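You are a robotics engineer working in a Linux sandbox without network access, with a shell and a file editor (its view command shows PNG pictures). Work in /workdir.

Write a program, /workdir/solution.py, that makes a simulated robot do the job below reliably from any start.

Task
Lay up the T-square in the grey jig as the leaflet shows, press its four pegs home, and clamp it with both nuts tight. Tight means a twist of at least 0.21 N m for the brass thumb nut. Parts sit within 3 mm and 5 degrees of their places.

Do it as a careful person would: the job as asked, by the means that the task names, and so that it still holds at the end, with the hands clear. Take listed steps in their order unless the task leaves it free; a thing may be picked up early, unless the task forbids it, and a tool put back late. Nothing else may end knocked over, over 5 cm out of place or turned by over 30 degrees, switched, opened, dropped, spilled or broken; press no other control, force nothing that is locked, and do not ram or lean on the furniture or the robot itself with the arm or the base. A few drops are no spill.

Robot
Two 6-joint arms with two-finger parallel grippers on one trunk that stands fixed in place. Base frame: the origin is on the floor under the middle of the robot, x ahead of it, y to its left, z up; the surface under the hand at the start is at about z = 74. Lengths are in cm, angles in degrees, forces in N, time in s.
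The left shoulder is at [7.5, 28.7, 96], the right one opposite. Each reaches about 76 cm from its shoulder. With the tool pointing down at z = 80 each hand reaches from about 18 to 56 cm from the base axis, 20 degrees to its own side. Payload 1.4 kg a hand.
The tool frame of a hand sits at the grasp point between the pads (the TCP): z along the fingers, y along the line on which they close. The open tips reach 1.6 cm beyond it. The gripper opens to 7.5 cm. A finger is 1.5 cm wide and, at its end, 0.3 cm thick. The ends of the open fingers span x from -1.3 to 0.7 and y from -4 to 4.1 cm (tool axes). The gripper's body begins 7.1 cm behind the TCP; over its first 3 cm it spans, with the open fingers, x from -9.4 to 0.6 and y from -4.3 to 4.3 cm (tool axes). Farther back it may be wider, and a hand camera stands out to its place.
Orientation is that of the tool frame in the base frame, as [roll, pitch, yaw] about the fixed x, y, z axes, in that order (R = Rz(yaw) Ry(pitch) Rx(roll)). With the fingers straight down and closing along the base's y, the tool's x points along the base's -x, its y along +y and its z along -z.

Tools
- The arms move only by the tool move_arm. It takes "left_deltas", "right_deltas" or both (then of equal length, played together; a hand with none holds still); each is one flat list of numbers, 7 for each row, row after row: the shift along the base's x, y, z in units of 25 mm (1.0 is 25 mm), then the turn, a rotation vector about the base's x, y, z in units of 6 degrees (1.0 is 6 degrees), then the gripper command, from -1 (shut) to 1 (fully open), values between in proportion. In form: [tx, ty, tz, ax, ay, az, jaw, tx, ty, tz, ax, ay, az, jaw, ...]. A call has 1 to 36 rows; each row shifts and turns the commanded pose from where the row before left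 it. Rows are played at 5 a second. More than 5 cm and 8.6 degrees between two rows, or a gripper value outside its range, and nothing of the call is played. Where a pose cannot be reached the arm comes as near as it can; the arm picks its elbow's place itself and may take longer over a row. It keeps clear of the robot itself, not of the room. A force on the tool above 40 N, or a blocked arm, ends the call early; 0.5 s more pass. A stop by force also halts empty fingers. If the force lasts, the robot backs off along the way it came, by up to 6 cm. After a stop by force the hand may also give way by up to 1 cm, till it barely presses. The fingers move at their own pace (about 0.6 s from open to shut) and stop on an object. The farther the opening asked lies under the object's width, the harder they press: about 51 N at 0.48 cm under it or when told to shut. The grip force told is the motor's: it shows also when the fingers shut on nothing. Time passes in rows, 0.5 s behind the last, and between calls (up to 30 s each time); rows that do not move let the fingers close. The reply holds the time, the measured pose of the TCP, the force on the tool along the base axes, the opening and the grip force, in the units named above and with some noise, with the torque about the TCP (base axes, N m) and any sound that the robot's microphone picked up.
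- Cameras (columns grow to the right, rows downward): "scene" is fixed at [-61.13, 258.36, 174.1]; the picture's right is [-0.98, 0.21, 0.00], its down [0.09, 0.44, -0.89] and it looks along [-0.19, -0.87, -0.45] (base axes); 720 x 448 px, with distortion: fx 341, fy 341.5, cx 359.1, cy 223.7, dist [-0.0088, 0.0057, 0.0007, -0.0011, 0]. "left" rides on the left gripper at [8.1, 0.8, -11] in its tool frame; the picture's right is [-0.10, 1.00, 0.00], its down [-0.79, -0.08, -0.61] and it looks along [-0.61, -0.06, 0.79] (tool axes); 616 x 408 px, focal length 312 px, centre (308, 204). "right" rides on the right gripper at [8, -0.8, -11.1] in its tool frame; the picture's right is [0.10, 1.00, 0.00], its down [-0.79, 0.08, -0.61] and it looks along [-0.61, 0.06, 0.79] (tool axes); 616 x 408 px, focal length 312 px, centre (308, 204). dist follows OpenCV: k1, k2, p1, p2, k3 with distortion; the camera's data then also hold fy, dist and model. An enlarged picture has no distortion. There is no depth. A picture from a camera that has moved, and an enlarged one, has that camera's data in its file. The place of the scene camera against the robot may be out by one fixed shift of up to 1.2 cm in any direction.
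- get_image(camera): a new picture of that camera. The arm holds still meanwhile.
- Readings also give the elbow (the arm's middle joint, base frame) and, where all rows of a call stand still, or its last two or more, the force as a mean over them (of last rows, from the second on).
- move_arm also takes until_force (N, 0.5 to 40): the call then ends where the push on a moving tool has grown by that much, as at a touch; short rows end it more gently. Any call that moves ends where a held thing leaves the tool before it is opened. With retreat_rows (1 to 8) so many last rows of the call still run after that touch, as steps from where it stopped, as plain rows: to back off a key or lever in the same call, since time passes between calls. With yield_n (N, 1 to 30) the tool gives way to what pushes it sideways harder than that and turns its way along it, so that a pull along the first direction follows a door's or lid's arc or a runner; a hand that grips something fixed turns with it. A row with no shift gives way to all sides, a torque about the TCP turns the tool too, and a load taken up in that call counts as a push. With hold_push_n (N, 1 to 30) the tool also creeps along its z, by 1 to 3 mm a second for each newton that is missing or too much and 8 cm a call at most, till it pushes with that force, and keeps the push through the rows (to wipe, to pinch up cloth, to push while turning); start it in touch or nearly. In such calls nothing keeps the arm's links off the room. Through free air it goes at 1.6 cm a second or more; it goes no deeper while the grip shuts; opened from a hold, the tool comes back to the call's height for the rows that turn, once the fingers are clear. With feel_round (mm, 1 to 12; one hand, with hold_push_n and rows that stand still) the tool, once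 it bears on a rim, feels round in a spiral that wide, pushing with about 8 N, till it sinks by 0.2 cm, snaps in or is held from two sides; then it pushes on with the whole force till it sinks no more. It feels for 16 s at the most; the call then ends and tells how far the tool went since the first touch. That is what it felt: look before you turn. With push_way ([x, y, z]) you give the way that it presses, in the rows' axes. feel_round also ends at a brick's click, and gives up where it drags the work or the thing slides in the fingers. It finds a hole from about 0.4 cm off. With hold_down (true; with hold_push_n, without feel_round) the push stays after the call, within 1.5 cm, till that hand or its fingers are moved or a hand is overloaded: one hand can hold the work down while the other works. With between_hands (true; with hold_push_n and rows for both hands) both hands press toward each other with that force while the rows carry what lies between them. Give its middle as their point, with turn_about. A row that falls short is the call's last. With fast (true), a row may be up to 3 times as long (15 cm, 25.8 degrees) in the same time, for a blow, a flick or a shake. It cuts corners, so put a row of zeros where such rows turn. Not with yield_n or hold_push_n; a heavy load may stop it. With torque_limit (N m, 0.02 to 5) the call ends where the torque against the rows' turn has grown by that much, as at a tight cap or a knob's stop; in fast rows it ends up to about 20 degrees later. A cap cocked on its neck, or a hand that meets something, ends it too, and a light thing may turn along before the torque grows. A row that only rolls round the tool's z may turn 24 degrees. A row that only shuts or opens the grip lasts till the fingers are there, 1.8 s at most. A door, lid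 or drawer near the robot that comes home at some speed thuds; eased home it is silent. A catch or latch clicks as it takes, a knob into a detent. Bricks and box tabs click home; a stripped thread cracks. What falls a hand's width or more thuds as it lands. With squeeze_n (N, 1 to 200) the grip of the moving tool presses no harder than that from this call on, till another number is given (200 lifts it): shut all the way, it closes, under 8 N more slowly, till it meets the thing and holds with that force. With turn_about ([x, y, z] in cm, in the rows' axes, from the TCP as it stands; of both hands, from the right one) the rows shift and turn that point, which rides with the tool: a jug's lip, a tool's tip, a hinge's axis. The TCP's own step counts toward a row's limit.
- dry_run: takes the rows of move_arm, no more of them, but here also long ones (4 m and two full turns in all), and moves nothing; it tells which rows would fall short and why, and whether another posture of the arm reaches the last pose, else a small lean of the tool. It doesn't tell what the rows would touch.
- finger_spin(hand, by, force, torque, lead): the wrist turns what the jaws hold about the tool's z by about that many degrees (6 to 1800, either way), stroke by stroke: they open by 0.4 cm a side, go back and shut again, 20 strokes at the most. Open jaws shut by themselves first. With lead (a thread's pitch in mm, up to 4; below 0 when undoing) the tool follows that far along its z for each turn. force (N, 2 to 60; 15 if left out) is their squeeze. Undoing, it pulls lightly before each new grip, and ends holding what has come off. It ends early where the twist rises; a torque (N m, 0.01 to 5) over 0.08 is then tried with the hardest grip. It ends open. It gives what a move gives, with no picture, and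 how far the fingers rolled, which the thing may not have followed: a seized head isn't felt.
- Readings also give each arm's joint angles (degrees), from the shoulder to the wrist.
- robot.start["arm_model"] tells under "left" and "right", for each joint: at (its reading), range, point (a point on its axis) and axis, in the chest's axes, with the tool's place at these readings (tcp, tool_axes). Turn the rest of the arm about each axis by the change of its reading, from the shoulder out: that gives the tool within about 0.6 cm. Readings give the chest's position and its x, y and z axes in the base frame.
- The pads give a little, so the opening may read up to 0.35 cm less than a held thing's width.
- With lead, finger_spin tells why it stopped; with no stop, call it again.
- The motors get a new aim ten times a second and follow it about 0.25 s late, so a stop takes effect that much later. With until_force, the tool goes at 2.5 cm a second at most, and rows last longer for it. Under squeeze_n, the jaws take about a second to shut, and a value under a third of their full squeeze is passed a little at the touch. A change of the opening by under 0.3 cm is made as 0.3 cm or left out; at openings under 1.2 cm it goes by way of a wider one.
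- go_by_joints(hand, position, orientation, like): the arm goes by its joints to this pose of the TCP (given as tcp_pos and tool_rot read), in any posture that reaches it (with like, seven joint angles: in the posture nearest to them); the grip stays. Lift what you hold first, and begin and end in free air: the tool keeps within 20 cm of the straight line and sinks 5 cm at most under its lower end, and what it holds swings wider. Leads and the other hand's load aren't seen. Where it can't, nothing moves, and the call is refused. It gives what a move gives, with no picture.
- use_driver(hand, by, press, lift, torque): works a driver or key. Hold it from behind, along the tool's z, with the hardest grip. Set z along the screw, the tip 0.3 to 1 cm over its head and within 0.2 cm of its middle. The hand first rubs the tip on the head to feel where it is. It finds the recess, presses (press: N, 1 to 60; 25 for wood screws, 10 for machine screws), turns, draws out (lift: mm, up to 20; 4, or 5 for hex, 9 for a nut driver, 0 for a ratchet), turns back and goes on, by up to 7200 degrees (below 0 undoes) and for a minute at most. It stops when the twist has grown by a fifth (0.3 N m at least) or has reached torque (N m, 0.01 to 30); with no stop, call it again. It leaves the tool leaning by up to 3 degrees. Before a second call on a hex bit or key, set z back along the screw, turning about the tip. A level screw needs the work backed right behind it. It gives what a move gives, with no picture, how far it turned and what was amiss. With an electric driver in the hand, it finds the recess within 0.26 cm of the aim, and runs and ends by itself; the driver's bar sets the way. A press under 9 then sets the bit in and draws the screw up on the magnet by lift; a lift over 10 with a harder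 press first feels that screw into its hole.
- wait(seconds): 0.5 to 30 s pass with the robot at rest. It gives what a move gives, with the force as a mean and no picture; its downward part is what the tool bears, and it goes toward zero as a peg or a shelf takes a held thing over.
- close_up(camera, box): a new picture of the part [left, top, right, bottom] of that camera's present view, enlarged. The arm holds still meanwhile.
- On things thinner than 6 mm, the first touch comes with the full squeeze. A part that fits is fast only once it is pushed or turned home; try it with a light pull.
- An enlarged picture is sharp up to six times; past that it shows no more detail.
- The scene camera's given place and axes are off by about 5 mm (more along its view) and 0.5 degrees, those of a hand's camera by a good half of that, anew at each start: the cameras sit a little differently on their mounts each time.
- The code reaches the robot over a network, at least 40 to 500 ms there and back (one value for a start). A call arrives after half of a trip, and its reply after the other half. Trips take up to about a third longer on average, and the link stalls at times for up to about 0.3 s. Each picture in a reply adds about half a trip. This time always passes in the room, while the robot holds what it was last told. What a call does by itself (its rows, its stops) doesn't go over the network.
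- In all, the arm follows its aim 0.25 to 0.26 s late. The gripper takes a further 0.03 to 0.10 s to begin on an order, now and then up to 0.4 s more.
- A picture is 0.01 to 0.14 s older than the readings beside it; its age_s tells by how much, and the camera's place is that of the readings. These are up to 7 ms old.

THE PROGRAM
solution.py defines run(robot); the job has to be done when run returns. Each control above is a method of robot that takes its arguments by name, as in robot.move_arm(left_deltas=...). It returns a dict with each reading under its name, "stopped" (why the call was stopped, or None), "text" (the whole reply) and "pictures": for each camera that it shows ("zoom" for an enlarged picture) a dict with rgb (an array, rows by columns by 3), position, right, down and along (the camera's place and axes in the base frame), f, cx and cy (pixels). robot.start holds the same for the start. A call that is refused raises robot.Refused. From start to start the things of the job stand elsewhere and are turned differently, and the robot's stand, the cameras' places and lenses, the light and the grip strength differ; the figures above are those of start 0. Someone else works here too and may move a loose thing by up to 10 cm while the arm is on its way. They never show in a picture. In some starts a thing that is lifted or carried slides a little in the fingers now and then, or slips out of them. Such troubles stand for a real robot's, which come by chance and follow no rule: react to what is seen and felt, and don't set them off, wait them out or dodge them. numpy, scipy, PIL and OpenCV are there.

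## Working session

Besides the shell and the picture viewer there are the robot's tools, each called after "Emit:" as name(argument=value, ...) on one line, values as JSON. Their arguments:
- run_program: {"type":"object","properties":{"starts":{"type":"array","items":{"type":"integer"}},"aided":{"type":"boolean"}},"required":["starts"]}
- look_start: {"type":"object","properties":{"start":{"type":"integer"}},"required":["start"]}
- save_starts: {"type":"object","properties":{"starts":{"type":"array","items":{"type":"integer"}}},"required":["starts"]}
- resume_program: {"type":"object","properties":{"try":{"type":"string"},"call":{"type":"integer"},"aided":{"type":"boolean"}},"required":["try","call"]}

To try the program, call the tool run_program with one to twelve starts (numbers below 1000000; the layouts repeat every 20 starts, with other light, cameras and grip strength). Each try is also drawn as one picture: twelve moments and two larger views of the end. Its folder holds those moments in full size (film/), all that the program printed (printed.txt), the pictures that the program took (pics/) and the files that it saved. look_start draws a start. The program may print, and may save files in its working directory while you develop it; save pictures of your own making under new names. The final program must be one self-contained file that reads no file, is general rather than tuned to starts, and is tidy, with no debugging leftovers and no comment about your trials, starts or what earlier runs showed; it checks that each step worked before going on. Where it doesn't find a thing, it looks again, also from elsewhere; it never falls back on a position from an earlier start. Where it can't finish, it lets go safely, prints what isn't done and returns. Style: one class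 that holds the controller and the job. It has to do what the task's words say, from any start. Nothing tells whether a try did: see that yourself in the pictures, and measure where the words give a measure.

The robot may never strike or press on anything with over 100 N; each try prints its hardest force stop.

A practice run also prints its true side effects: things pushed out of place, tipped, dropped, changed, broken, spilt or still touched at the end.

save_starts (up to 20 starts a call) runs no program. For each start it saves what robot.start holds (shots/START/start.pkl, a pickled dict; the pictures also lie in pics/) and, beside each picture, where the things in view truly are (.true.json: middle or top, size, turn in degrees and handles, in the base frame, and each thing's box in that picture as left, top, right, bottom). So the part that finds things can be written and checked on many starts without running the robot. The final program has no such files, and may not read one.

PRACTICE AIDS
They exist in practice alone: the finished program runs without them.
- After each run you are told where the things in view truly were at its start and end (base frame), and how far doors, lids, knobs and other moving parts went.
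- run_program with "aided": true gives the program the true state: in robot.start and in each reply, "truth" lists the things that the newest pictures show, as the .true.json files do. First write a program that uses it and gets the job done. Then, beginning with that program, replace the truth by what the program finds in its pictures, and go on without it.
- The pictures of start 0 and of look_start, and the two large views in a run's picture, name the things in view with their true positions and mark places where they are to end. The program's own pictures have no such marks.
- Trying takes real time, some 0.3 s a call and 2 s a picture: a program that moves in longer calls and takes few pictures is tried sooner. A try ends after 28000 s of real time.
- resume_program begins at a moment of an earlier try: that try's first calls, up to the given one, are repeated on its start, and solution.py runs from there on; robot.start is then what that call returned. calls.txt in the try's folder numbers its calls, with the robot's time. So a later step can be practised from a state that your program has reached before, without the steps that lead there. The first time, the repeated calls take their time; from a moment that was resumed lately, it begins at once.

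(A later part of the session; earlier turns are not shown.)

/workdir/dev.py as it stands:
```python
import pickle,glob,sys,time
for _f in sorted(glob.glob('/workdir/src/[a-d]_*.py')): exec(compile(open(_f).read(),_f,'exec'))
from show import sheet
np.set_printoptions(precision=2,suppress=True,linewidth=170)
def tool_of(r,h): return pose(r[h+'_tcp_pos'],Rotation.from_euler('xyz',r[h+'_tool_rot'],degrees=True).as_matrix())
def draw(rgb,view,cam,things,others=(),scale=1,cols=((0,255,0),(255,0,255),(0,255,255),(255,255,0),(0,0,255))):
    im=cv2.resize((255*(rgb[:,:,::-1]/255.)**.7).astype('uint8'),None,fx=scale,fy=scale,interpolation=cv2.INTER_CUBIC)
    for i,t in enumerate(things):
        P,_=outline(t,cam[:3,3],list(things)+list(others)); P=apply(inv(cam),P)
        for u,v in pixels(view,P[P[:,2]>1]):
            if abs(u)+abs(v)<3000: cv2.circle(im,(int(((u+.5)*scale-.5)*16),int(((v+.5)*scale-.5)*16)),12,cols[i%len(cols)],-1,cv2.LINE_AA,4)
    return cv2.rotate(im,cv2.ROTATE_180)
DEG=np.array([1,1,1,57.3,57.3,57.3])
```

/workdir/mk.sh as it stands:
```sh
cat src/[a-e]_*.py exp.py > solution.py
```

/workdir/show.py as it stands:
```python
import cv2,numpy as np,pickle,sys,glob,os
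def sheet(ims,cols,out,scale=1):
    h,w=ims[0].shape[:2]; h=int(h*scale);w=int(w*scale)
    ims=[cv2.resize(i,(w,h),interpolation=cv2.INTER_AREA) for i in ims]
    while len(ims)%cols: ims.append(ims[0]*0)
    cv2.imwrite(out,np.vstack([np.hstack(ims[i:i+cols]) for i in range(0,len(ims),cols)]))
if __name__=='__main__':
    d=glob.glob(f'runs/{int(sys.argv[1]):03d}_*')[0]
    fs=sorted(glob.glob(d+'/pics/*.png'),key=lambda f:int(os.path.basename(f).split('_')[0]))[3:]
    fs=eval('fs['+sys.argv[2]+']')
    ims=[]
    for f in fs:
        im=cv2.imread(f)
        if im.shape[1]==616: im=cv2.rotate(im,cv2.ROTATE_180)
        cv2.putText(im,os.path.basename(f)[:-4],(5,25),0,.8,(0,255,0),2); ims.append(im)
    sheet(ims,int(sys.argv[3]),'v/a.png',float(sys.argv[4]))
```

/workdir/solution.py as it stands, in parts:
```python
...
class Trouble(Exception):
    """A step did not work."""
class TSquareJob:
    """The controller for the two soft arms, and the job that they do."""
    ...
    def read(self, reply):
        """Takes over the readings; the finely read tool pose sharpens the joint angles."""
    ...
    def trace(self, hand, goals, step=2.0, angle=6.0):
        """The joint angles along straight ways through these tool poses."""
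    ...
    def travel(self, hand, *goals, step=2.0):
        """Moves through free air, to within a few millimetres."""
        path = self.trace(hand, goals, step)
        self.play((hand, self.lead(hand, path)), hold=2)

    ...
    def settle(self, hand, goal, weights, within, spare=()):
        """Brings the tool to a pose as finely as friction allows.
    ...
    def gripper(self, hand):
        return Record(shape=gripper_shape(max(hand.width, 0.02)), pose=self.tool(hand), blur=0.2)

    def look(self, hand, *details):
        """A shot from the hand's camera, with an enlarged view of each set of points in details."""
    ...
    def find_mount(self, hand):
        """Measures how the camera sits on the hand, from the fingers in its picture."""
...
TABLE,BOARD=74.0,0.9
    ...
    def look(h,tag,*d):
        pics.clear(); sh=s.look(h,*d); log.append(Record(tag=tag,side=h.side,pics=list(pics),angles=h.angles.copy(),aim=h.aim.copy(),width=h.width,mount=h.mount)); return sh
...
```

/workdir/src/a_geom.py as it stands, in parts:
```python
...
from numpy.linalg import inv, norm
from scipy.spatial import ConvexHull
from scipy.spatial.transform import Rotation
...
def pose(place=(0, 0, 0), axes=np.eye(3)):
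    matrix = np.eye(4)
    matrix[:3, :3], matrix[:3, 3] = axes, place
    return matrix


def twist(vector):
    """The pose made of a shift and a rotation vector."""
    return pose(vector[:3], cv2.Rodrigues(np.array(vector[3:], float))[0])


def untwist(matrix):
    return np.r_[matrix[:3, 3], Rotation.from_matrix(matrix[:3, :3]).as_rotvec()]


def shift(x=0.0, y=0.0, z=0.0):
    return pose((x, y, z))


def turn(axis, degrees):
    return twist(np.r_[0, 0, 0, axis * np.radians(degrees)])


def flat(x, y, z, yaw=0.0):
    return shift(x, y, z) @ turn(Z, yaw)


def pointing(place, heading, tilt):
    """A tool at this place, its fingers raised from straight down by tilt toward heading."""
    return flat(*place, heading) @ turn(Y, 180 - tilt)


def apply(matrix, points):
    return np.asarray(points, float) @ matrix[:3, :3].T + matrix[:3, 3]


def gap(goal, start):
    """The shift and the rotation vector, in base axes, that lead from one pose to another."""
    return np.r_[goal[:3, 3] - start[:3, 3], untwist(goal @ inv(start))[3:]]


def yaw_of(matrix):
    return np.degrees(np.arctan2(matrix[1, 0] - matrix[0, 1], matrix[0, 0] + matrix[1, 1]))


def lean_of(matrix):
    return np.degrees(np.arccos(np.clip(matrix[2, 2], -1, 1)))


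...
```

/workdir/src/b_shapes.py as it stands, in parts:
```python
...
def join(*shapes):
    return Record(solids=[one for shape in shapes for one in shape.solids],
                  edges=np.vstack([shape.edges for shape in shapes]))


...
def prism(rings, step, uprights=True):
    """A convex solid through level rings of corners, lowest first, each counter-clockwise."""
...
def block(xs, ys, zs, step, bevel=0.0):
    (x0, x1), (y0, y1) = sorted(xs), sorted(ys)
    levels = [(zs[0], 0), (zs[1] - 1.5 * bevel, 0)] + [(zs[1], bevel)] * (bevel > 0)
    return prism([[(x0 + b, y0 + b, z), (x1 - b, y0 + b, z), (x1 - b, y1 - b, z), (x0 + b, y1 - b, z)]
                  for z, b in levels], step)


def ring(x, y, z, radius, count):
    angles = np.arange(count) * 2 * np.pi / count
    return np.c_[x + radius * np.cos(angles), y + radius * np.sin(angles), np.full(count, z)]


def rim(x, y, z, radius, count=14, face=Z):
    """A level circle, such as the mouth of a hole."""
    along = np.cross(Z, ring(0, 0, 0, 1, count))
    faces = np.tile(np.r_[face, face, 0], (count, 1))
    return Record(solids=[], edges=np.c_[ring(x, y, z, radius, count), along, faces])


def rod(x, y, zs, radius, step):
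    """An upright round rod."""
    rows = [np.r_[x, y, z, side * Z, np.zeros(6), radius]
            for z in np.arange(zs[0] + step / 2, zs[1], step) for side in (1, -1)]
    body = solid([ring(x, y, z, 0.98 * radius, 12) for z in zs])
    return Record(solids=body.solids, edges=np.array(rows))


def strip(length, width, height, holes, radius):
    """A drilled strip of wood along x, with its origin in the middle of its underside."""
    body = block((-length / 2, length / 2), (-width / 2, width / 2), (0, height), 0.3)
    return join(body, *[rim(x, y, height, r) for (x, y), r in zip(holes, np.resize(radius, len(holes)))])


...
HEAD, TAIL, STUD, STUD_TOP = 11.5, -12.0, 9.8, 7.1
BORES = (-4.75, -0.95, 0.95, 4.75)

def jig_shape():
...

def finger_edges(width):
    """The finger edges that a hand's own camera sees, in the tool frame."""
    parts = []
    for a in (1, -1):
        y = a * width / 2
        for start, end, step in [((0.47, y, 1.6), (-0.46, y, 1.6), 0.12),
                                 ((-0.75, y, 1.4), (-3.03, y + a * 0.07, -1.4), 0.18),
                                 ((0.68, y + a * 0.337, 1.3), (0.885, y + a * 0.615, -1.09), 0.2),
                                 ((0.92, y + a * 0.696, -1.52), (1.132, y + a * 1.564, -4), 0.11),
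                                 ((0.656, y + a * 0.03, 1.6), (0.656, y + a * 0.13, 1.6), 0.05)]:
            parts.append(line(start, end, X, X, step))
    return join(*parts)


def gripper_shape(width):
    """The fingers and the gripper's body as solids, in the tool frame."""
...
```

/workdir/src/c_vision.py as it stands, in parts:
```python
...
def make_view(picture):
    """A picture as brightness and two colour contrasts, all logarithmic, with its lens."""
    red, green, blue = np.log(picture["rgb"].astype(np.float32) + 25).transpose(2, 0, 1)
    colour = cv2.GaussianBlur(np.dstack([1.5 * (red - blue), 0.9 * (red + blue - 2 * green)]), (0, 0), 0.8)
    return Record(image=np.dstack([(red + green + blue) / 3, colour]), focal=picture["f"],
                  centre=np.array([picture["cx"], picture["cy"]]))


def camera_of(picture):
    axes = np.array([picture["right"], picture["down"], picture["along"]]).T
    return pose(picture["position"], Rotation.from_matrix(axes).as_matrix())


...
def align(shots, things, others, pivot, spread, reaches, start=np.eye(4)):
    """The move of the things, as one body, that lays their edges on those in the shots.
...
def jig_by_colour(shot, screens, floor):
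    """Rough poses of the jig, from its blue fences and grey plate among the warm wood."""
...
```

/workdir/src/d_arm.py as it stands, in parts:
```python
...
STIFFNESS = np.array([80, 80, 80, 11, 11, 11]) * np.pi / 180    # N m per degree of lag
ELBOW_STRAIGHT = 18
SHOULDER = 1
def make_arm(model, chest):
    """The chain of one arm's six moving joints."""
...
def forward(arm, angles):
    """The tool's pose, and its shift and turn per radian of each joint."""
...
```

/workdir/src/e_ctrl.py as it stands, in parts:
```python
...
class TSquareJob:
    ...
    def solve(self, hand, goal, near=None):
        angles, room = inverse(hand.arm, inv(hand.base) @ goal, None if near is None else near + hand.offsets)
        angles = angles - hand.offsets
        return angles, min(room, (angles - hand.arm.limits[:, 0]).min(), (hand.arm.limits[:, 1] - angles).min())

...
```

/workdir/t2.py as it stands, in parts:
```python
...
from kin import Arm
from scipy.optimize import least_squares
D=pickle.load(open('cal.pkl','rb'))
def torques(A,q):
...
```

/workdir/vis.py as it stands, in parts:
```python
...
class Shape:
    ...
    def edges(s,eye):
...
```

Emit:
run_program(starts=[5])

```text
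start 5: the program ran to its end; ended at 398 s after 244 calls; force stops 0; side effects: none; picture: runs/011_start5/film.png
truly, at the start (base frame, cm): dark head cheek middle [54.5, 24.0, 76.3], turned -90.0 degrees; long stem middle [70.9, -6.5, 76.0], turned -90.0 degrees; red head cheek middle [54.5, 32.0, 76.1], turned -90.0 degrees; clamping bar middle [57.5, 16.2, 76.4], turned -90.0 degrees; filler block middle [67.5, -29.0, 76.0], turned -90.0 degrees; filler block middle [67.5, -37.0, 76.0], turned -90.0 degrees; brass thumb nut middle [49.5, -29.0, 75.6], turned -90.0 degrees; brass thumb nut middle [49.5, -37.0, 75.6], turned -90.0 degrees; birch peg middle [58.0, -27.5, 76.3], turned -90.0 degrees; birch peg middle [58.0, -32.0, 76.3], turned -90.0 degrees; birch peg middle [58.0, -36.5, 76.3], turned -90.0 degrees; birch peg middle [58.0, -41.0, 76.3], turned -90.0 degrees; squaring jig middle [54.3, -6.5, 78.4], turned -90.0 degrees; square board middle [58.5, -5.0, 74.9], turned -90.0 degrees
truly, at the end (base frame, cm): dark head cheek middle [54.5, 24.0, 76.3], turned -90.0 degrees; long stem middle [70.9, -6.5, 76.0], turned -90.0 degrees; red head cheek middle [54.5, 32.0, 76.1], turned -90.0 degrees; clamping bar middle [57.5, 16.2, 76.4], turned -90.0 degrees; filler block middle [67.5, -29.0, 76.0], turned -90.0 degrees; filler block middle [67.5, -37.0, 76.0], turned -90.0 degrees; brass thumb nut middle [49.5, -29.0, 75.6], turned -90.0 degrees; brass thumb nut middle [49.5, -37.0, 75.6], turned -90.0 degrees; birch peg middle [58.0, -27.5, 76.3], turned -90.0 degrees; birch peg middle [58.0, -32.0, 76.3], turned -90.0 degrees; birch peg middle [58.0, -36.5, 76.3], turned -90.0 degrees; squaring jig middle [54.3, -6.5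, 78.4], turned -90.0 degrees; square board middle [58.5, -5.0, 74.9], turned -90.0 degrees; square leaflet middle [85.8, -3.6, 87.3], turned -90.0 degrees
 3.9
right 4 [-0.02 -0.   -0.01  0.58 -0.82 -0.12] 7.8
right 5 [-0.15 -0.07 -0.64 -0.96  1.01 -0.01] 5.8
right 6 [ 0.01 -0.    0.02  0.49 -1.03 -0.03] 9.7
right 7 [-0.12 -0.04 -0.56 -0.36  0.8   0.22] 7.7
[[-0.4  -1.5  -1.3  -1.2  -0.7  -0.63]
 [ 0.5   0.97  1.3   0.71  0.83  0.43]]
0 [-1.3 -0.7  1.2] [ 0.   -0.01 -0.02] [ 0.15 -0.11 -0.07  0.11  0.14  0.01] [-0.1  -0.15  0.07 -0.35 -0.08 -0.12] [48.   -8.71 78.62]
3 [0.3 0.9 1.6] [-0.04  0.02  0.  ] [ 0.1  -0.04 -0.09  0.05  0.11 -0.01] [-0.05  0.74  0.62 -0.01 -0.05 -0.1 ] [48.03 -8.73 78.57]
6 [-0.7  0.   4.3] [ 0.02  0.   -0.03] [ 0.1   0.04 -0.01  0.03  0.13  0.  ] [-0.05  1.63  1.08  0.3  -0.07 -0.11] [47.97 -8.77 78.48]
10 [0.8 0.3 7.7] [0.   0.08 0.02] [ 0.09  0.15 -0.03  0.02  0.06 -0.04] [-0.04  2.82  1.81  0.69 -0.   -0.06] [47.95 -8.76 78.4 ]
15 [ 0.6  1.1 12.9] [-0.05  0.06 -0.01] [ 0.13  0.29 -0.02 -0.01  0.05 -0.02] [-0.08  4.29  2.69  1.2  -0.   -0.09] [47.9  -8.75 78.28]
20 [ 0.3  0.2 18.1] [0.01 0.07 0.04] [ 0.19  0.43  0.01 -0.06  0.05 -0.03] [-0.14  5.75  3.56  1.72 -0.01 -0.08] [47.84 -8.73 78.16]
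25 [-0.4 -0.1 23.7] [-0.01  0.04  0.04] [ 0.21  0.58  0.07 -0.02  0.05 -0.  ] [-0.16  7.23  4.39  2.16 -0.01 -0.1 ] [47.75 -8.75 78.02]
15 [ 1.4  0.2 15.7] [-0.04  0.07 -0.01] [ 0.21  0.25  0.1  -0.17  0.11 -0.03] [-0.16  4.33  2.57  1.36 -0.06 -0.08] [47.89 -8.7  78.27]
5 [1.4 1.1 7.1] [-0.04  0.06 -0.03] [ 0.08 -0.05  0.07 -0.09  0.12 -0.01] [-0.03  1.4   0.82  0.33 -0.06 -0.09] [48.01 -8.76 78.52]
0 [-0.3  0.3  2.1] [ 0.01  0.03 -0.04] [ 0.11 -0.18  0.08 -0.06  0.13 -0.  ] [-0.06 -0.08 -0.08 -0.18 -0.07 -0.1 ] [48.02 -8.74 78.62]
sent [47.53 -9.22 79.71] read [47.81 -8.8  80.92]
t: 379.5
left_tcp_pos: [36.11, 30.19, 98.08]
left_tool_rot: [-179.8, 1.7, -179.9]
left_wrist_force: [0.1, -0.5, -0.5]
left_torque: [0.02, -0.04, 0.01] stopped in row 11 (right hand): the force on the tool changed by as much as was asked; the commanded pose now lies on the row's line, as far along as the tool got {'stopped': "stopped in row 11 (right hand): the force on the tool changed by as much as was asked; the commanded pose now lies on the row's line, as far along as the tool got", 't': 379.5, 'stopped in row 11 (right hand)': "the force on the tool changed by as much as was asked; the commanded pose now lies on the row's line, as far along as the tool got"} [48.03 -8.68 78.59]
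after stop cmd before probe ~ [47.82 -8.73 78.05]
389.5 [46.21 -9.19 86.41]
after gbj 46,-9,88 cmd before probe ~ [45.89 -9.   87.74]
```

```bash
cd /workdir; head -36 runs/011_start5/printed.txt | sed 's/  */ /g'; cat > t5.py <<'EOF'
from dev import *
log,model=pickle.load(open('runs/011_start5/log.pkl','rb'))
ims=[cv2.rotate(p['rgb'][:,:,::-1].copy(),cv2.ROTATE_180) for l in log if isinstance(l.tag,str) for p in l.pics if l.tag in('view0','view1','nut','stem','view2')]
sheet(ims,3,'v/a.png',.9)
JIG=jig_shape()
for h in ('left','right'):
    A=make_arm(model[h],[0,0,96]); T=None; E=[];S=[];J=[]
    for l in log:
        if l.side!=h or isinstance(l.tag,str): continue
        tool=forward(A,l.angles)[0]; sh=Record(camera=tool@l.mount,views=[make_view(l.pics[0])]); G=Record(shape=gripper_shape(l.width),pose=tool,blur=.2)
        if T is None: T=T0=max([(lambda r:(r[1],r[0]@T))(align([sh],[Record(shape=JIG,pose=T)],[G],T,(1,1,1,4,4,4),(5,4,4,3,3,2,2,1.5,1.5,1,1))) for T in jig_by_colour(sh,[G],74.9)],key=lambda a:a[0])[1]; print(untwist(inv(camera_of(l.pics[0]))@sh.camera)*DEG)
        D,sc,_=align([sh],[Record(shape=JIG,pose=T0)],[G],T0,(1,1,1,4,4,4),(5,4,4,3,3,2,2,1.5,1.5,1,1,1))
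        e=gap(inv(D)@tool,tool); E.append(np.degrees(np.linalg.solve(forward(A,l.angles)[1],e))); S.append(l.tag[1]); J.append(e*DEG)
    E=np.array(E);S=np.array(S); print(h,'cart sd',np.std(J,0),'joint sd',E.std(0))
    print(' slope',np.array([np.polyfit(S[:,j],E[:,j],1)[0] for j in range(6)]),'res',np.array([np.std(E[:,j]-np.polyfit(S[:,j],E[:,j],1)[0]*S[:,j]) for j in range(6)]))
EOF
python3 t5.py
```

```text
left 0 [ 0.03 0.03 -0.01 0.24 -0.18 -0.07] 14.1
left 1 [-0.02 -0. -0.07 -0.43 -0.12 -0.06] 3.9
left 2 [-0.02 -0.05 -0.02 -0.42 -0.69 -0.15] 17.5
left 3 [-0.09 0.12 -0.72 0.91 0.59 0.09] 9.6
left 4 [-0.01 0.03 0.04 0.55 -0.3 0.04] 16.0
left 5 [-0.05 -0.01 -0.31 0.44 -0.01 -0.04] 3.8
left 6 [ 0.15 -0.12 0.05 0.63 0.43 0.05] 19.6
left 7 [ 0.03 -0.04 -0.05 0.78 0.54 -0.04] 9.8
[[-0.4 -1.5 -1.36 -0.4 -0.7 -0.63]
 [ 0.65 1.81 1.3 1. 0.82 0.74]]
0 [-2.8 1.7 -0.5] [ 0. -0.02 -0.01] [ 0.1 -0.05 -0.45 0.57 0.08 -0.05] [ 0.03 0.21 0.41 -0.27 -0.02 0.11] [47.31 -0.65 78.81]
3 [ 0.7 -0.9 3.2] [0.01 0.07 0.01] [ 0.15 -0.05 -0.03 0.49 0.08 -0.05] [-0.03 1.27 0.55 -0.05 -0.01 0.12] [47.13 -0.58 78.63]
6 [ 2.2 -1.5 6.8] [0.06 0.02 0.01] [ 0.16 -0.04 0.06 0.47 0.06 -0.09] [-0.03 2.32 1.02 0.11 0.02 0.16] [47.1 -0.56 78.58]
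10 [ 1. -0.5 9.7] [0.03 0.06 0.02] [ 0.14 0.01 0.09 0.46 0.06 -0.1 ] [-0.01 3.69 1.72 0.3 0.03 0.18] [47.08 -0.53 78.53]
15 [ 1.7 -2.3 16.6] [0. 0.06 0.05] [ 0.07 0.06 0.27 0.36 0.01 -0.07] [0.06 5.4 2.46 0.64 0.1 0.17] [47.06 -0.46 78.4 ]
20 [-0.9 0.3 19.5] [-0.03 0.03 -0.02] [ 0.23 -0.12 0.79 -0.01 0.01 -0.09] [-0.11 7.35 2.86 1.25 0.11 0.21] [46.93 -0.54 78.33]
25 [-0.2 0.2 24.9] [-0.02 0.05 -0.05] [ 0.1 -0.02 1. -0.09 -0.07 -0.09] [0.03 9.02 3.57 1.56 0.22 0.22] [46.91 -0.41 78.15]
15 [-1.3 -0.3 15. ] [-0.02 0.04 0. ] [ 0.07 -0.14 0.7 0. -0.12 -0.08] [0.05 5.6 2.03 1. 0.23 0.18] [47.03 -0.49 78.38]
5 [ 1.5 -0.4 8.3] [ 0. -0.01 -0.02] [ 0.11 -0.3 0.59 -0.01 -0.05 -0.08] [0.01 2.22 0.3 0.55 0.13 0.15] [47.11 -0.57 78.57]
0 [ 2. -2.3 3. ] [ 0.06 0.05 -0.01] [ 0.11 -0.42 0.58 -0.01 -0.06 -0.09] [ 0.02 0.57 -0.62 0.31 0.12 0.14] [47.14 -0.59 78.68]
right 0 [ 0.03 0. -0.05 -0.22 0.04 -0.01] 13.9
right 1 [-0.03 0.02 -0.16 -0.34 0.2 0.02] 13.6
right 2 [-0.03 0.02 -0.01 0.26 0.17 0.27] 3.9
right 3 [ 0.02 0.05 0.08 -0.1 0.15 -0.1 ] 3.9
right 4 [-0.02 -0. -0.01 0.58 -0.82 -0.12] 7.8
right 5 [-0.15 -0.07 -0.64 -0.96 1.01 -0.01] 5.8
right 6 [ 0.01 -0. 0.02 0.49 -1.03 -0.03] 9.7
right 7 [-0.12 -0.04 -0.56 -0.36 0.8 0.22] 7.7
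[[-0.4 -1.5 -1.3 -1.2 -0.7 -0.63]
 [ 0.5 0.97 1.3 0.71 0.83 0.43]]
0 [-1.3 -0.7 1.2] [ 0. -0.01 -0.02] [ 0.15 -0.11 -0.07 0.11 0.14 0.01] [-0.1 -0.15 0.07 -0.35 -0.08 -0.12] [48. -8.71 78.62]
3 [0.3 0.9 1.6] [-0.04 0.02 0. ] [ 0.1 -0.04 -0.09 0.05 0.11 -0.01] [-0.05 0.74 0.62 -0.01 -0.05 -0.1 ] [48.03 -8.73 78.57]
6 [-0.7 0. 4.3] [ 0.02 0. -0.03] [ 0.1 0.04 -0.01 0.03 0.13 0. ] [-0.05 1.63 1.08 0.3 -0.07 -0.11] [47.97 -8.77 78.48]
10 [0.8 0.3 7.7] [0. 0.08 0.02] [ 0.09 0.15 -0.03 0.02 0.06 -0.04] [-0.04 2.82 1.81 0.69 -0. -0.06] [47.95 -8.76 78.4 ]
15 [ 0.6 1.1 12.9] [-0.05 0.06 -0.01] [ 0.13 0.29 -0.02 -0.01 0.05 -0.02] [-0.08 4.29 2.69 1.2 -0. -0.09] [47.9 -8.75 78.28]
20 [ 0.3 0.2 18.1] [0.01 0.07 0.04] [ 0.19 0.43 0.01 -0.06 0.05 -0.03] [-0.14 5.75 3.56 1.72 -0.01 -0.08] [47.84 -8.73 78.16]
[-0.18 -0.22  0.03 -0.55  0.28  0.11]
left cart sd [0.05 0.07 0.01 0.03 0.03 0.09] joint sd [0.09 0.04 0.06 0.05 0.03 0.03]
 slope [-0.08 -0.03 -0.04 -0.02 -0.02 -0.02] res [0.04 0.02 0.05 0.04 0.02 0.03]
[-0.04  0.01 -0.12 -0.89 -0.68 -0.38]
right cart sd [0.05 0.08 0.02 0.03 0.03 0.11] joint sd [0.11 0.06 0.07 0.03 0.04 0.04]
 slope [-0.09 -0.04 -0.04  0.   -0.   -0.02] res [0.06 0.05 0.05 0.03 0.04 0.03]
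```

View /workdir/v/a.png

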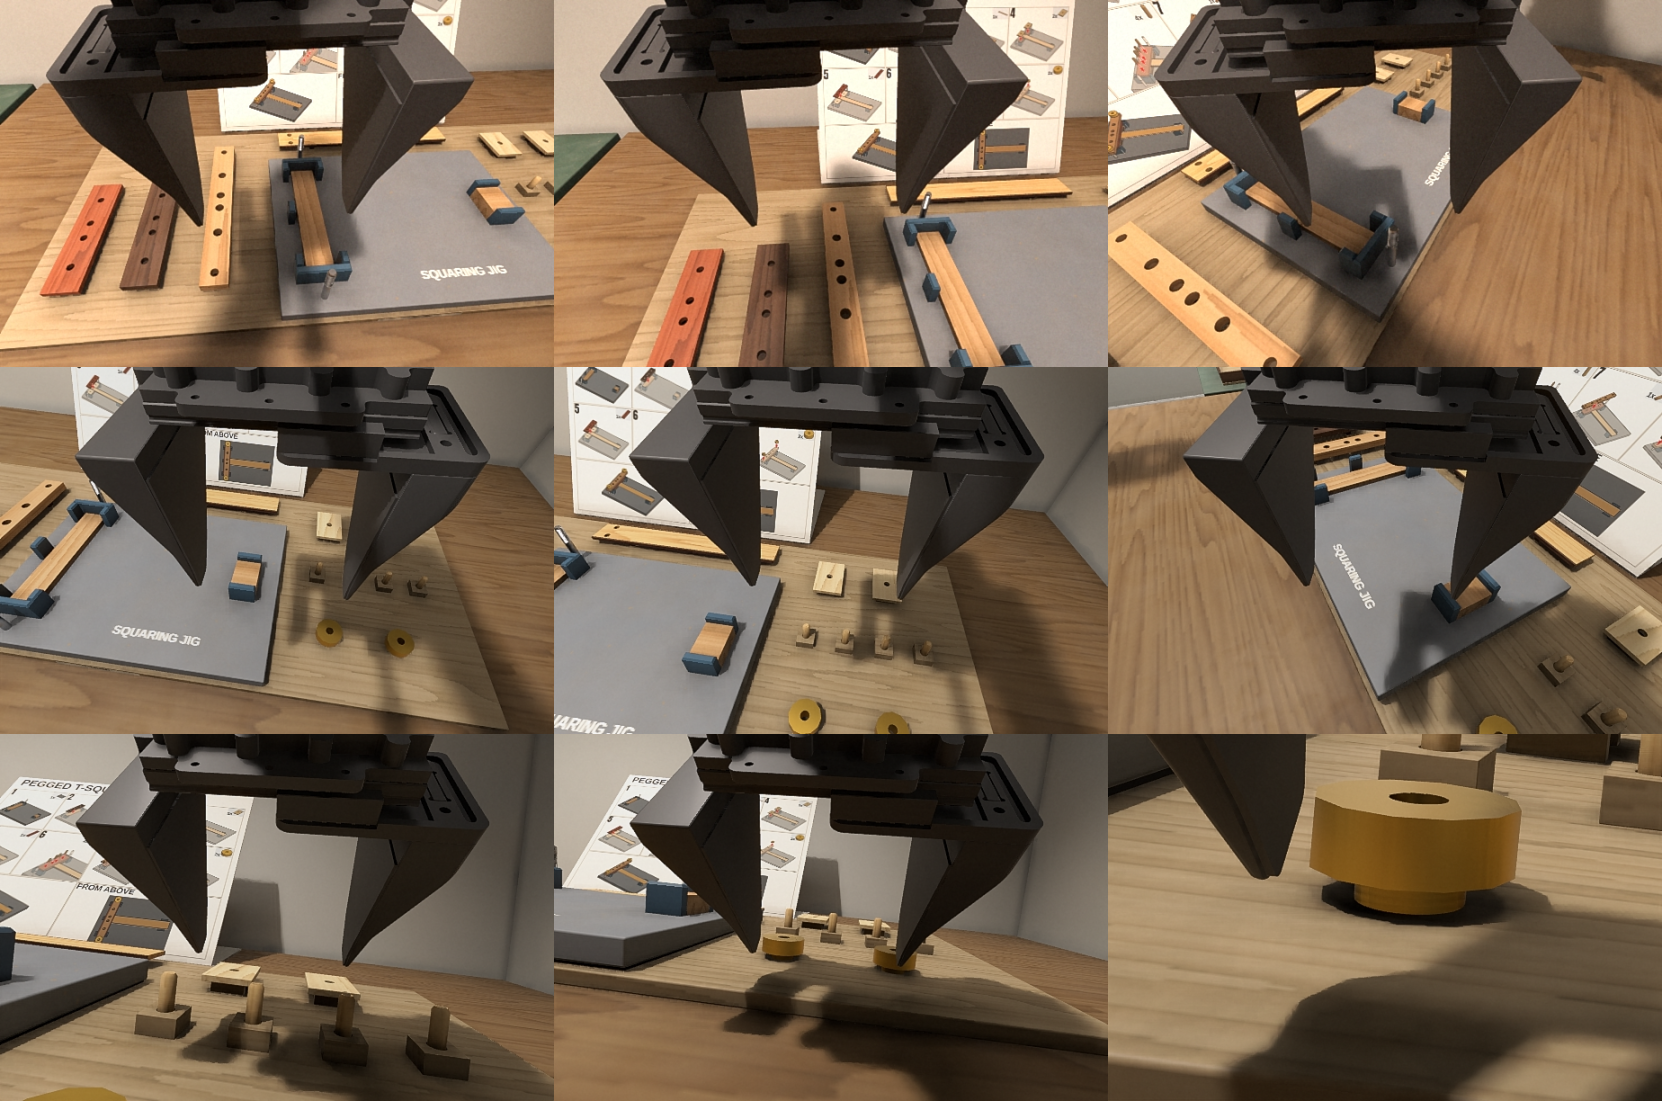

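```bash
cd /workdir
python3 - <<'EOF'
s=open('src/b_shapes.py').read()
s=s.replace("BORES = (-4.75, -0.95, 0.95, 4.75)","BORES = (-4.75, -1.05, 1.05, 4.75)\nTABLE, BOARD, BATTEN = 74.0, 0.9, 0.9")
s=s.replace('''def strip(length''','''def cone(zs, radii):
    """A short round taper, with its two rims."""
    return prism([ring(0, 0, z, radius, 14) for z, radius in zip(zs, radii)], 0.13, uprights=False)


def strip(length''')
s=s.replace('''def finger_edges''','''def make_part(kind):
    """A loose part: its shape, size, holes, and the turn after which it looks the same."""
    bores = [(x, 0) for x in BORES]
    size, holes, period = {
        "dark cheek": ((15.2, 3.8, 0.95), bores, 180), "red cheek": ((15.2, 3.8, 0.6), bores, 180),
        "stem": ((28, 3.8, 0.5), [(12.1, 1.05), (12.1, -1.05)], 360), "filler": ((5.7, 3.8, 0.5), [(0, 0)], 180),
        "bar": ((22.4, 3, 1.2), bores + [(-STUD, 0), (STUD, 0)], 180),
        "peg": ((0.77, 0.77, 2.9), [], 5), "nut": ((2.9, 2.9, 1.5), [(0, 0)], 30)}[kind]
    if kind == "peg":
        shape = join(rod(0, 0, (0.25, 2.65), 0.385, 0.1), cone((0, 0.25), (0.28, 0.385)), cone((2.65, 2.9), (0.385, 0.28)))
        shape.edges = shape.edges[(shape.edges[:, 12] > 0) | (np.abs(shape.edges[:, 2] - 1.45) > 1.3)]
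    elif kind == "nut":
        head = [apply(turn(Z, 15), ring(0, 0, z, 1.5, 12)) for z in (0.5, 1.5)]
        shape = join(prism(head, 0.26, uprights=False), rim(0, 0, 1.5, 0.425), rod(0, 0, (0, 0.5), 0.8, 0.17))
    else:
        shape = strip(*size, holes, [0.555] * 4 + [0.46] * 2 if kind == "bar" else 0.415)
    return Record(kind=kind, shape=shape, size=size, holes=holes, period=period, pose=None, laid=False)


def socket_shape():
    """The little block that a peg stands in."""
    return join(block((-0.95, 0.95), (-0.95, 0.95), (0, 1), 0.15), rim(0, 0, 1, 0.44))


def finger_edges''')
open('src/b_shapes.py','w').write(s)
s=open('src/d_arm.py').read()
s=s.replace("ELBOW_STRAIGHT = 18","RUN_UP = np.array([0.5, 0.6, 0.7, 0.7, 0.7, 0.7])\nELBOW_STRAIGHT = 18")
open('src/d_arm.py','w').write(s)
s=open('src/a_geom.py').read()
s=s.replace("from scipy.spatial import ConvexHull","from scipy.optimize import least_squares\nfrom scipy.spatial import ConvexHull")
open('src/a_geom.py','w').write(s)
EOF
cat > src/f_survey.py <<'EOF'
    def spot_jig(self, shot):
        """The jig's pose as this shot alone shows it and its covariance, or None."""
        fits = []
        for rough in jig_by_colour(shot, [shot.gripper], self.floor):
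            move, met, spread = align([shot], [Record(shape=self.jig.shape, pose=rough)], [shot.gripper], rough,
                                      (1, 1, 1, 4, 4, 4), (5, 4, 4, 3, 3, 2, 2, 1.5, 1.5, 1, 1))
            if met > 0.55 and np.trace(spread[:3, :3]) < 0.15 ** 2 and lean_of(move @ rough) < 14:
                fits.append((met, move @ rough, spread))
        return max(fits, key=lambda fit: fit[0])[1:] if fits else None

    def calibrate(self, sightings):
        """Finds the joints' offsets that make all sightings of the jig agree, and the jig's pose."""
        mounts = [hand.mount for hand in self.hands]
        seen = [(shot, inv(shot.camera) @ found, inv(np.linalg.cholesky(spread + np.diag([0.1] * 3 + [0.003] * 3) ** 2)))
                for shot, found, spread in sightings]
        expected = np.tile([2, 2, 2, 3, 3, 4] + [0.3, 0.3, 0.5] + [0.006] * 3, 2)

        def misfit(values):
            self.jig.pose = flat(values[0], values[1], self.floor, values[2])
            for hand, mount, own in zip(self.hands, mounts, values[3:].reshape(2, -1)):
                hand.offsets, hand.base, hand.mount = own[:6], shift(*own[6:9]), twist(np.r_[0, 0, 0, own[9:]]) @ mount
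            errors = [weight @ untwist(inv(self.jig.pose) @ self.tool(shot.hand, shot.angles) @ shot.hand.mount @ jig)
                      for shot, jig, weight in seen]
            return np.concatenate(errors + [values[3:] / expected])

        first = sightings[0][1]
        start = np.r_[first[:2, 3], yaw_of(first), np.zeros(24)]
        return misfit(least_squares(misfit, start, x_scale=np.r_[1, 1, 1, expected], loss="soft_l1", f_scale=2).x)

    def survey(self):
        """Looks the work place over with both hands, finds the jig and calibrates the arms on it."""
        shots, sightings = [], []
        for hand in self.hands:
            self.find_mount(hand)
            hand.jaw = -1.0
            for x, y, z, heading, tilt in SURVEY:
                self.travel(hand, pointing((x, y * hand.aside - 6, z), heading * hand.aside, tilt))
                shots.append(self.look(hand))
                found = self.spot_jig(shots[-1])
                if found:
                    sightings.append((shots[-1], *found))
            self.travel(hand, pointing((36, 30 * hand.aside, 96), 0, 5))
        if any(sum(shot.hand is hand for shot, _, _ in sightings) < 2 for hand in self.hands):
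            raise Trouble("the jig was not found")
        self.calibrate(sightings)
        for shot in shots:
            shot.gripper.pose = self.tool(shot.hand, shot.angles)
            shot.camera = shot.gripper.pose @ shot.hand.mount
        return shots

EOF
cat > devhook.py <<'EOF'

import pickle, time, sys
class Tap:
    def __init__(s,robot): s.r=robot; s.start=robot.start; s.n=0; s.pics=[]; s.Refused=robot.Refused
    def __getattr__(s,name):
        def f(**k):
            r=getattr(s.r,name)(**k); s.n+=1
            if name in('get_image','close_up'): s.pics.append(list(r['pictures'].values())[0])
            return r
        return f
_mv=make_view
def make_view(p):
    v=_mv(p); v.rgb=p['rgb']; return v
EOF
cat > exp.py <<'EOF'
SURVEY=[(52,27,96,0,16),(43,18,95,0,7),(54,9,90,-10,32),(44,12,92,-65,10),(42,3,89,15,8)]
def run(robot):
    s=TSquareJob(Tap(robot)); shots=s.survey(); print(s.jig.pose[:3,3].round(2),yaw_of(s.jig.pose))
    for h in s.hands: print(h.offsets.round(1),h.base[:3,3].round(2))
    for sh in shots:
        for v in sh.views: v.image=None
    pickle.dump((shots,s.hands,s.jig.pose),open('sv.pkl','wb'))
EOF
echo 'cat src/[a-h]_*.py devhook.py exp.py > solution.py' > mk.sh; sh mk.sh; python3 -c "import solution"
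```

```text
(no output)
```

Emit:
run_program(starts=[6,7,11,14,15,18])

```text
start 6: the program ran to its end; ended at 49 s after 26 calls; force stops 0; side effects: none; picture: runs/012_start6/film.png
truly, at the start (base frame, cm): dark head cheek middle [54.5, 24.0, 76.3], turned -90.0 degrees; long stem middle [70.9, -6.5, 76.0], turned -90.0 degrees; red head cheek middle [54.5, 32.0, 76.1], turned -90.0 degrees; clamping bar middle [57.5, 16.2, 76.4], turned -90.0 degrees; filler block middle [67.5, -29.0, 76.0], turned -90.0 degrees; filler block middle [67.5, -37.0, 76.0], turned -90.0 degrees; brass thumb nut middle [49.5, -29.0, 75.6], turned -90.0 degrees; brass thumb nut middle [49.5, -37.0, 75.6], turned -90.0 degrees; birch peg middle [58.0, -27.5, 76.3], turned -90.0 degrees; birch peg middle [58.0, -32.0, 76.3], turned -90.0 degrees; birch peg middle [58.0, -36.5, 76.3], turned -90.0 degrees; birch peg middle [58.0, -41.0, 76.3], turned -90.0 degrees; squaring jig middle [54.3, -6.5, 78.4], turned -90.0 degrees; square board middle [58.5, -5.0, 74.9], turned -90.0 degrees
truly, at the end (base frame, cm): dark head cheek middle [54.5, 24.0, 76.3], turned -90.0 degrees; long stem middle [70.9, -6.5, 76.0], turned -90.0 degrees; red head cheek middle [54.5, 32.0, 76.1], turned -90.0 degrees; clamping bar middle [57.5, 16.2, 76.4], turned -90.0 degrees; filler block middle [67.5, -29.0, 76.0], turned -90.0 degrees; filler block middle [67.5, -37.0, 76.0], turned -90.0 degrees; brass thumb nut middle [49.5, -29.0, 75.6], turned -90.0 degrees; brass thumb nut middle [49.5, -37.0, 75.6], turned -90.0 degrees; birch peg middle [58.0, -27.5, 76.3], turned -90.0 degrees; birch peg middle [58.0, -36.5, 76.3], turned -90.0 degrees; birch peg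 middle [58.0, -41.0, 76.3], turned -90.0 degrees; squaring jig middle [54.3, -6.5, 78.4], turned -90.0 degrees; square board middle [58.5, -5.0, 74.9], turned -90.0 degrees
[52.63 -7.8  74.9 ] -1.4076546860991521
[ 1.9 -0.3  0.8  0.8  1.4  2.2] [-0.07  0.08  0.13]
[-1.9 -0.7  1.3  4.7 -0.7 -0.6] [ 0.07 -0.08 -0.13]

start 7: the program ran to its end; ended at 55 s after 26 calls; force stops 0; side effects: none; picture: runs/012_start7/film.png
truly, at the start (base frame, cm): dark head cheek middle [54.5, 24.0, 76.3], turned -90.0 degrees; long stem middle [70.9, -6.5, 76.0], turned -90.0 degrees; red head cheek middle [54.5, 32.0, 76.1], turned -90.0 degrees; clamping bar middle [57.5, 16.2, 76.4], turned -90.0 degrees; filler block middle [67.5, -29.0, 76.0], turned -90.0 degrees; filler block middle [67.5, -37.0, 76.0], turned -90.0 degrees; brass thumb nut middle [49.5, -29.0, 75.6], turned -90.0 degrees; brass thumb nut middle [49.5, -37.0, 75.6], turned -90.0 degrees; birch peg middle [58.0, -27.5, 76.3], turned -90.0 degrees; birch peg middle [58.0, -32.0, 76.3], turned -90.0 degrees; birch peg middle [58.0, -36.5, 76.3], turned -90.0 degrees; birch peg middle [58.0, -41.0, 76.3], turned -90.0 degrees; squaring jig middle [54.3, -6.5, 78.4], turned -90.0 degrees; square board middle [58.5, -5.0, 74.9], turned -90.0 degrees
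truly, at the end (base frame, cm): dark head cheek middle [54.5, 24.0, 76.3], turned -90.0 degrees; long stem middle [70.9, -6.5, 76.0], turned -90.0 degrees; red head cheek middle [54.5, 32.0, 76.1], turned -90.0 degrees; clamping bar middle [57.5, 16.2, 76.4], turned -90.0 degrees; filler block middle [67.5, -29.0, 76.0], turned -90.0 degrees; filler block middle [67.5, -37.0, 76.0], turned -90.0 degrees; brass thumb nut middle [49.5, -29.0, 75.6], turned -90.0 degrees; brass thumb nut middle [49.5, -37.0, 75.6], turned -90.0 degrees; birch peg middle [58.0, -27.5, 76.3], turned -90.0 degrees; birch peg middle [58.0, -36.5, 76.3], turned -90.0 degrees; birch peg middle [58.0, -41.0, 76.3], turned -90.0 degrees; squaring jig middle [54.3, -6.5, 78.4], turned -90.0 degrees; square board middle [58.5, -5.0, 74.9], turned -90.0 degrees
[54.74 -8.17 74.9 ] -2.14129143958118
[ 2.3 -0.3 -0.3 -4.2  3.4  5.4] [-0.09 -0.05  0.09]
[-2.2 -0.1  0.4  0.8 -0.  -0.3] [0.09 0.05 0.16]

start 11: the program ran to its end; ended at 60 s after 26 calls; force stops 0; side effects: none; picture: runs/012_start11/film.png
truly, at the start (base frame, cm): dark head cheek middle [54.5, 24.0, 76.3], turned -90.0 degrees; long stem middle [70.9, -6.5, 76.0], turned -90.0 degrees; red head cheek middle [54.5, 32.0, 76.1], turned -90.0 degrees; clamping bar middle [57.5, 16.2, 76.4], turned -90.0 degrees; filler block middle [67.5, -29.0, 76.0], turned -90.0 degrees; filler block middle [67.5, -37.0, 76.0], turned -90.0 degrees; brass thumb nut middle [49.5, -29.0, 75.6], turned -90.0 degrees; brass thumb nut middle [49.5, -37.0, 75.6], turned -90.0 degrees; birch peg middle [58.0, -32.0, 76.3], turned -90.0 degrees; birch peg middle [58.0, -36.5, 76.3], turned -90.0 degrees; birch peg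 middle [58.0, -41.0, 76.3], turned -90.0 degrees; squaring jig middle [54.3, -6.5, 78.4], turned -90.0 degrees; square board middle [58.5, -5.0, 74.9], turned -90.0 degrees
truly, at the end (base frame, cm): dark head cheek middle [54.5, 24.0, 76.3], turned -90.0 degrees; long stem middle [70.9, -6.5, 76.0], turned -90.0 degrees; red head cheek middle [54.5, 32.0, 76.1], turned -90.0 degrees; clamping bar middle [57.5, 16.2, 76.4], turned -90.0 degrees; filler block middle [67.5, -29.0, 76.0], turned -90.0 degrees; filler block middle [67.5, -37.0, 76.0], turned -90.0 degrees; brass thumb nut middle [49.5, -29.0, 75.6], turned -90.0 degrees; brass thumb nut middle [49.5, -37.0, 75.6], turned -90.0 degrees; birch peg middle [58.0, -27.5, 76.3], turned -90.0 degrees; birch peg middle [58.0, -36.5, 76.3], turned -90.0 degrees; birch peg middle [58.0, -41.0, 76.3], turned -90.0 degrees; squaring jig middle [54.3, -6.5, 78.4], turned -90.0 degrees; square board middle [58.5, -5.0, 74.9], turned -90.0 degrees
[53.67 -6.34 74.9 ] -0.1265707152903439
[ 1.3  0.1  0.   1.2  4.2 -1.6] [-0.05 -0.05  0.05]
[-1.  -0.5  0.9  1.1 -2.6 -0.4] [0.05 0.05 0.1 ]

start 14: the program ran to its end; ended at 55 s after 26 calls; force stops 0; side effects: none; picture: runs/012_start14/film.png
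truly, at the start (base frame, cm): dark head cheek middle [54.5, 24.0, 76.3], turned -90.0 degrees; long stem middle [70.9, -6.5, 76.0], turned -90.0 degrees; red head cheek middle [54.5, 32.0, 76.1], turned -90.0 degrees; clamping bar middle [57.5, 16.2, 76.4], turned -90.0 degrees; filler block middle [67.5, -29.0, 76.0], turned -90.0 degrees; filler block middle [67.5, -37.0, 76.0], turned -90.0 degrees; brass thumb nut middle [49.5, -29.0, 75.6], turned -90.0 degrees; brass thumb nut middle [49.5, -37.0, 75.6], turned -90.0 degrees; birch peg middle [58.0, -32.0, 76.3], turned -90.0 degrees; birch peg middle [58.0, -36.5, 76.3], turned -90.0 degrees; birch peg middle [58.0, -41.0, 76.3], turned -90.0 degrees; squaring jig middle [54.3, -6.5, 78.4], turned -90.0 degrees; square board middle [58.5, -5.0, 74.9], turned -90.0 degrees
truly, at the end (base frame, cm): dark head cheek middle [54.5, 24.0, 76.3], turned -90.0 degrees; long stem middle [70.9, -6.5, 76.0], turned -90.0 degrees; red head cheek middle [54.5, 32.0, 76.1], turned -90.0 degrees; clamping bar middle [57.5, 16.2, 76.4], turned -90.0 degrees; filler block middle [67.5, -29.0, 76.0], turned -90.0 degrees; filler block middle [67.5, -37.0, 76.0], turned -90.0 degrees; brass thumb nut middle [49.5, -29.0, 75.6], turned -90.0 degrees; brass thumb nut middle [49.5, -37.0, 75.6], turned -90.0 degrees; birch peg middle [58.0, -27.5, 76.3], turned -90.0 degrees; birch peg middle [58.0, -36.5, 76.3], turned -90.0 degrees; birch peg middle [58.0, -41.0, 76.3], turned -90.0 degrees; squaring jig middle [54.3, -6.5, 78.4], turned -90.0 degrees; square board middle [58.5, -5.0, 74.9], turned -90.0 degrees
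[54.09 -7.32 74.9 ] -0.9074109606833302
[ 0.8  0.2 -0.1 -0.9  0.4 -0.8] [-0.03 -0.01  0.29]
[-0.5 -0.6  1.   0.6  1.8  2. ] [0.03 0.01 0.18]

start 15: the program ran to its end; ended at 49 s after 26 calls; force stops 0; side effects: none; picture: runs/012_start15/film.png
truly, at the start (base frame, cm): dark head cheek middle [54.5, 24.0, 76.3], turned -90.0 degrees; long stem middle [70.9, -6.5, 76.0], turned -90.0 degrees; red head cheek middle [54.5, 32.0, 76.1], turned -90.0 degrees; clamping bar middle [57.5, 16.2, 76.4], turned -90.0 degrees; filler block middle [67.5, -37.0, 76.0], turned -90.0 degrees; brass thumb nut middle [49.5, -29.0, 75.6], turned -90.0 degrees; brass thumb nut middle [49.5, -37.0, 75.6], turned -90.0 degrees; birch peg middle [58.0, -27.5, 76.3], turned -90.0 degrees; birch peg middle [58.0, -32.0, 76.3], turned -90.0 degrees; birch peg middle [58.0, -36.5, 76.3], turned -90.0 degrees; birch peg middle [58.0, -41.0, 76.3], turned -90.0 degrees; squaring jig middle [54.3, -6.5, 78.4], turned -90.0 degrees; square board middle [58.5, -5.0, 74.9], turned -90.0 degrees
truly, at the end (base frame, cm): dark head cheek middle [54.5, 24.0, 76.3], turned -90.0 degrees; long stem middle [70.9, -6.5, 76.0], turned -90.0 degrees; red head cheek middle [54.5, 32.0, 76.1], turned -90.0 degrees; clamping bar middle [57.5, 16.2, 76.4], turned -90.0 degrees; filler block middle [67.5, -29.0, 76.0], turned -90.0 degrees; filler block middle [67.5, -37.0, 76.0], turned -90.0 degrees; brass thumb nut middle [49.5, -29.0, 75.6], turned -90.0 degrees; brass thumb nut middle [49.5, -37.0, 75.6], turned -90.0 degrees; birch peg middle [58.0, -32.0, 76.3], turned -90.0 degrees; birch peg middle [58.0, -36.5, 76.3], turned -90.0 degrees; birch peg middle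 [58.0, -41.0, 76.3], turned -90.0 degrees; squaring jig middle [54.3, -6.5, 78.4], turned -90.0 degrees; square board middle [58.5, -5.0, 74.9], turned -90.0 degrees
[54.11 -3.83 74.9 ] 2.8908577524799948
[-2.  -0.2  0.7  4.8  3.6 -0.8] [ 0.09 -0.07 -0.19]
[ 2.9 -0.7  0.8 -3.4 -0.1  0.3] [-0.09  0.07  0.26]

start 18: the program ran to its end; ended at 54 s after 26 calls; force stops 0; side effects: none; picture: runs/012_start18/film.png
truly, at the start (base frame, cm): dark head cheek middle [54.5, 24.0, 76.3], turned -90.0 degrees; long stem middle [70.9, -6.5, 76.0], turned -90.0 degrees; red head cheek middle [54.5, 32.0, 76.1], turned -90.0 degrees; clamping bar middle [57.5, 16.2, 76.4], turned -90.0 degrees; filler block middle [67.5, -37.0, 76.0], turned -90.0 degrees; brass thumb nut middle [49.5, -29.0, 75.6], turned -90.0 degrees; brass thumb nut middle [49.5, -37.0, 75.6], turned -90.0 degrees; birch peg middle [58.0, -27.5, 76.3], turned -90.0 degrees; birch peg middle [58.0, -32.0, 76.3], turned -90.0 degrees; birch peg middle [58.0, -36.5, 76.3], turned -90.0 degrees; birch peg middle [58.0, -41.0, 76.3], turned -90.0 degrees; squaring jig middle [54.3, -6.5, 78.4], turned -90.0 degrees; square board middle [58.5, -5.0, 74.9], turned -90.0 degrees
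truly, at the end (base frame, cm): dark head cheek middle [54.5, 24.0, 76.3], turned -90.0 degrees; long stem middle [70.9, -6.5, 76.0], turned -90.0 degrees; red head cheek middle [54.5, 32.0, 76.1], turned -90.0 degrees; clamping bar middle [57.5, 16.2, 76.4], turned -90.0 degrees; filler block middle [67.5, -29.0, 76.0], turned -90.0 degrees; filler block middle [67.5, -37.0, 76.0], turned -90.0 degrees; brass thumb nut middle [49.5, -29.0, 75.6], turned -90.0 degrees; brass thumb nut middle [49.5, -37.0, 75.6], turned -90.0 degrees; birch peg middle [58.0, -27.5, 76.3], turned -90.0 degrees; birch peg middle [58.0, -36.5, 76.3], turned -90.0 degrees; birch peg middle [58.0, -41.0, 76.3], turned -90.0 degrees; squaring jig middle [54.3, -6.5, 78.4], turned -90.0 degrees; square board middle [58.5, -5.0, 74.9], turned -90.0 degrees
[53.98 -6.22 74.9 ] 0.5524994683655376
[-1.2  0.6 -0.   1.9 -1.6 -1.9] [0.03 0.12 0.28]
[ 0.1 -0.7  1.1 -0.7 -0.8  0.3] [-0.03 -0.12  0.21]
```

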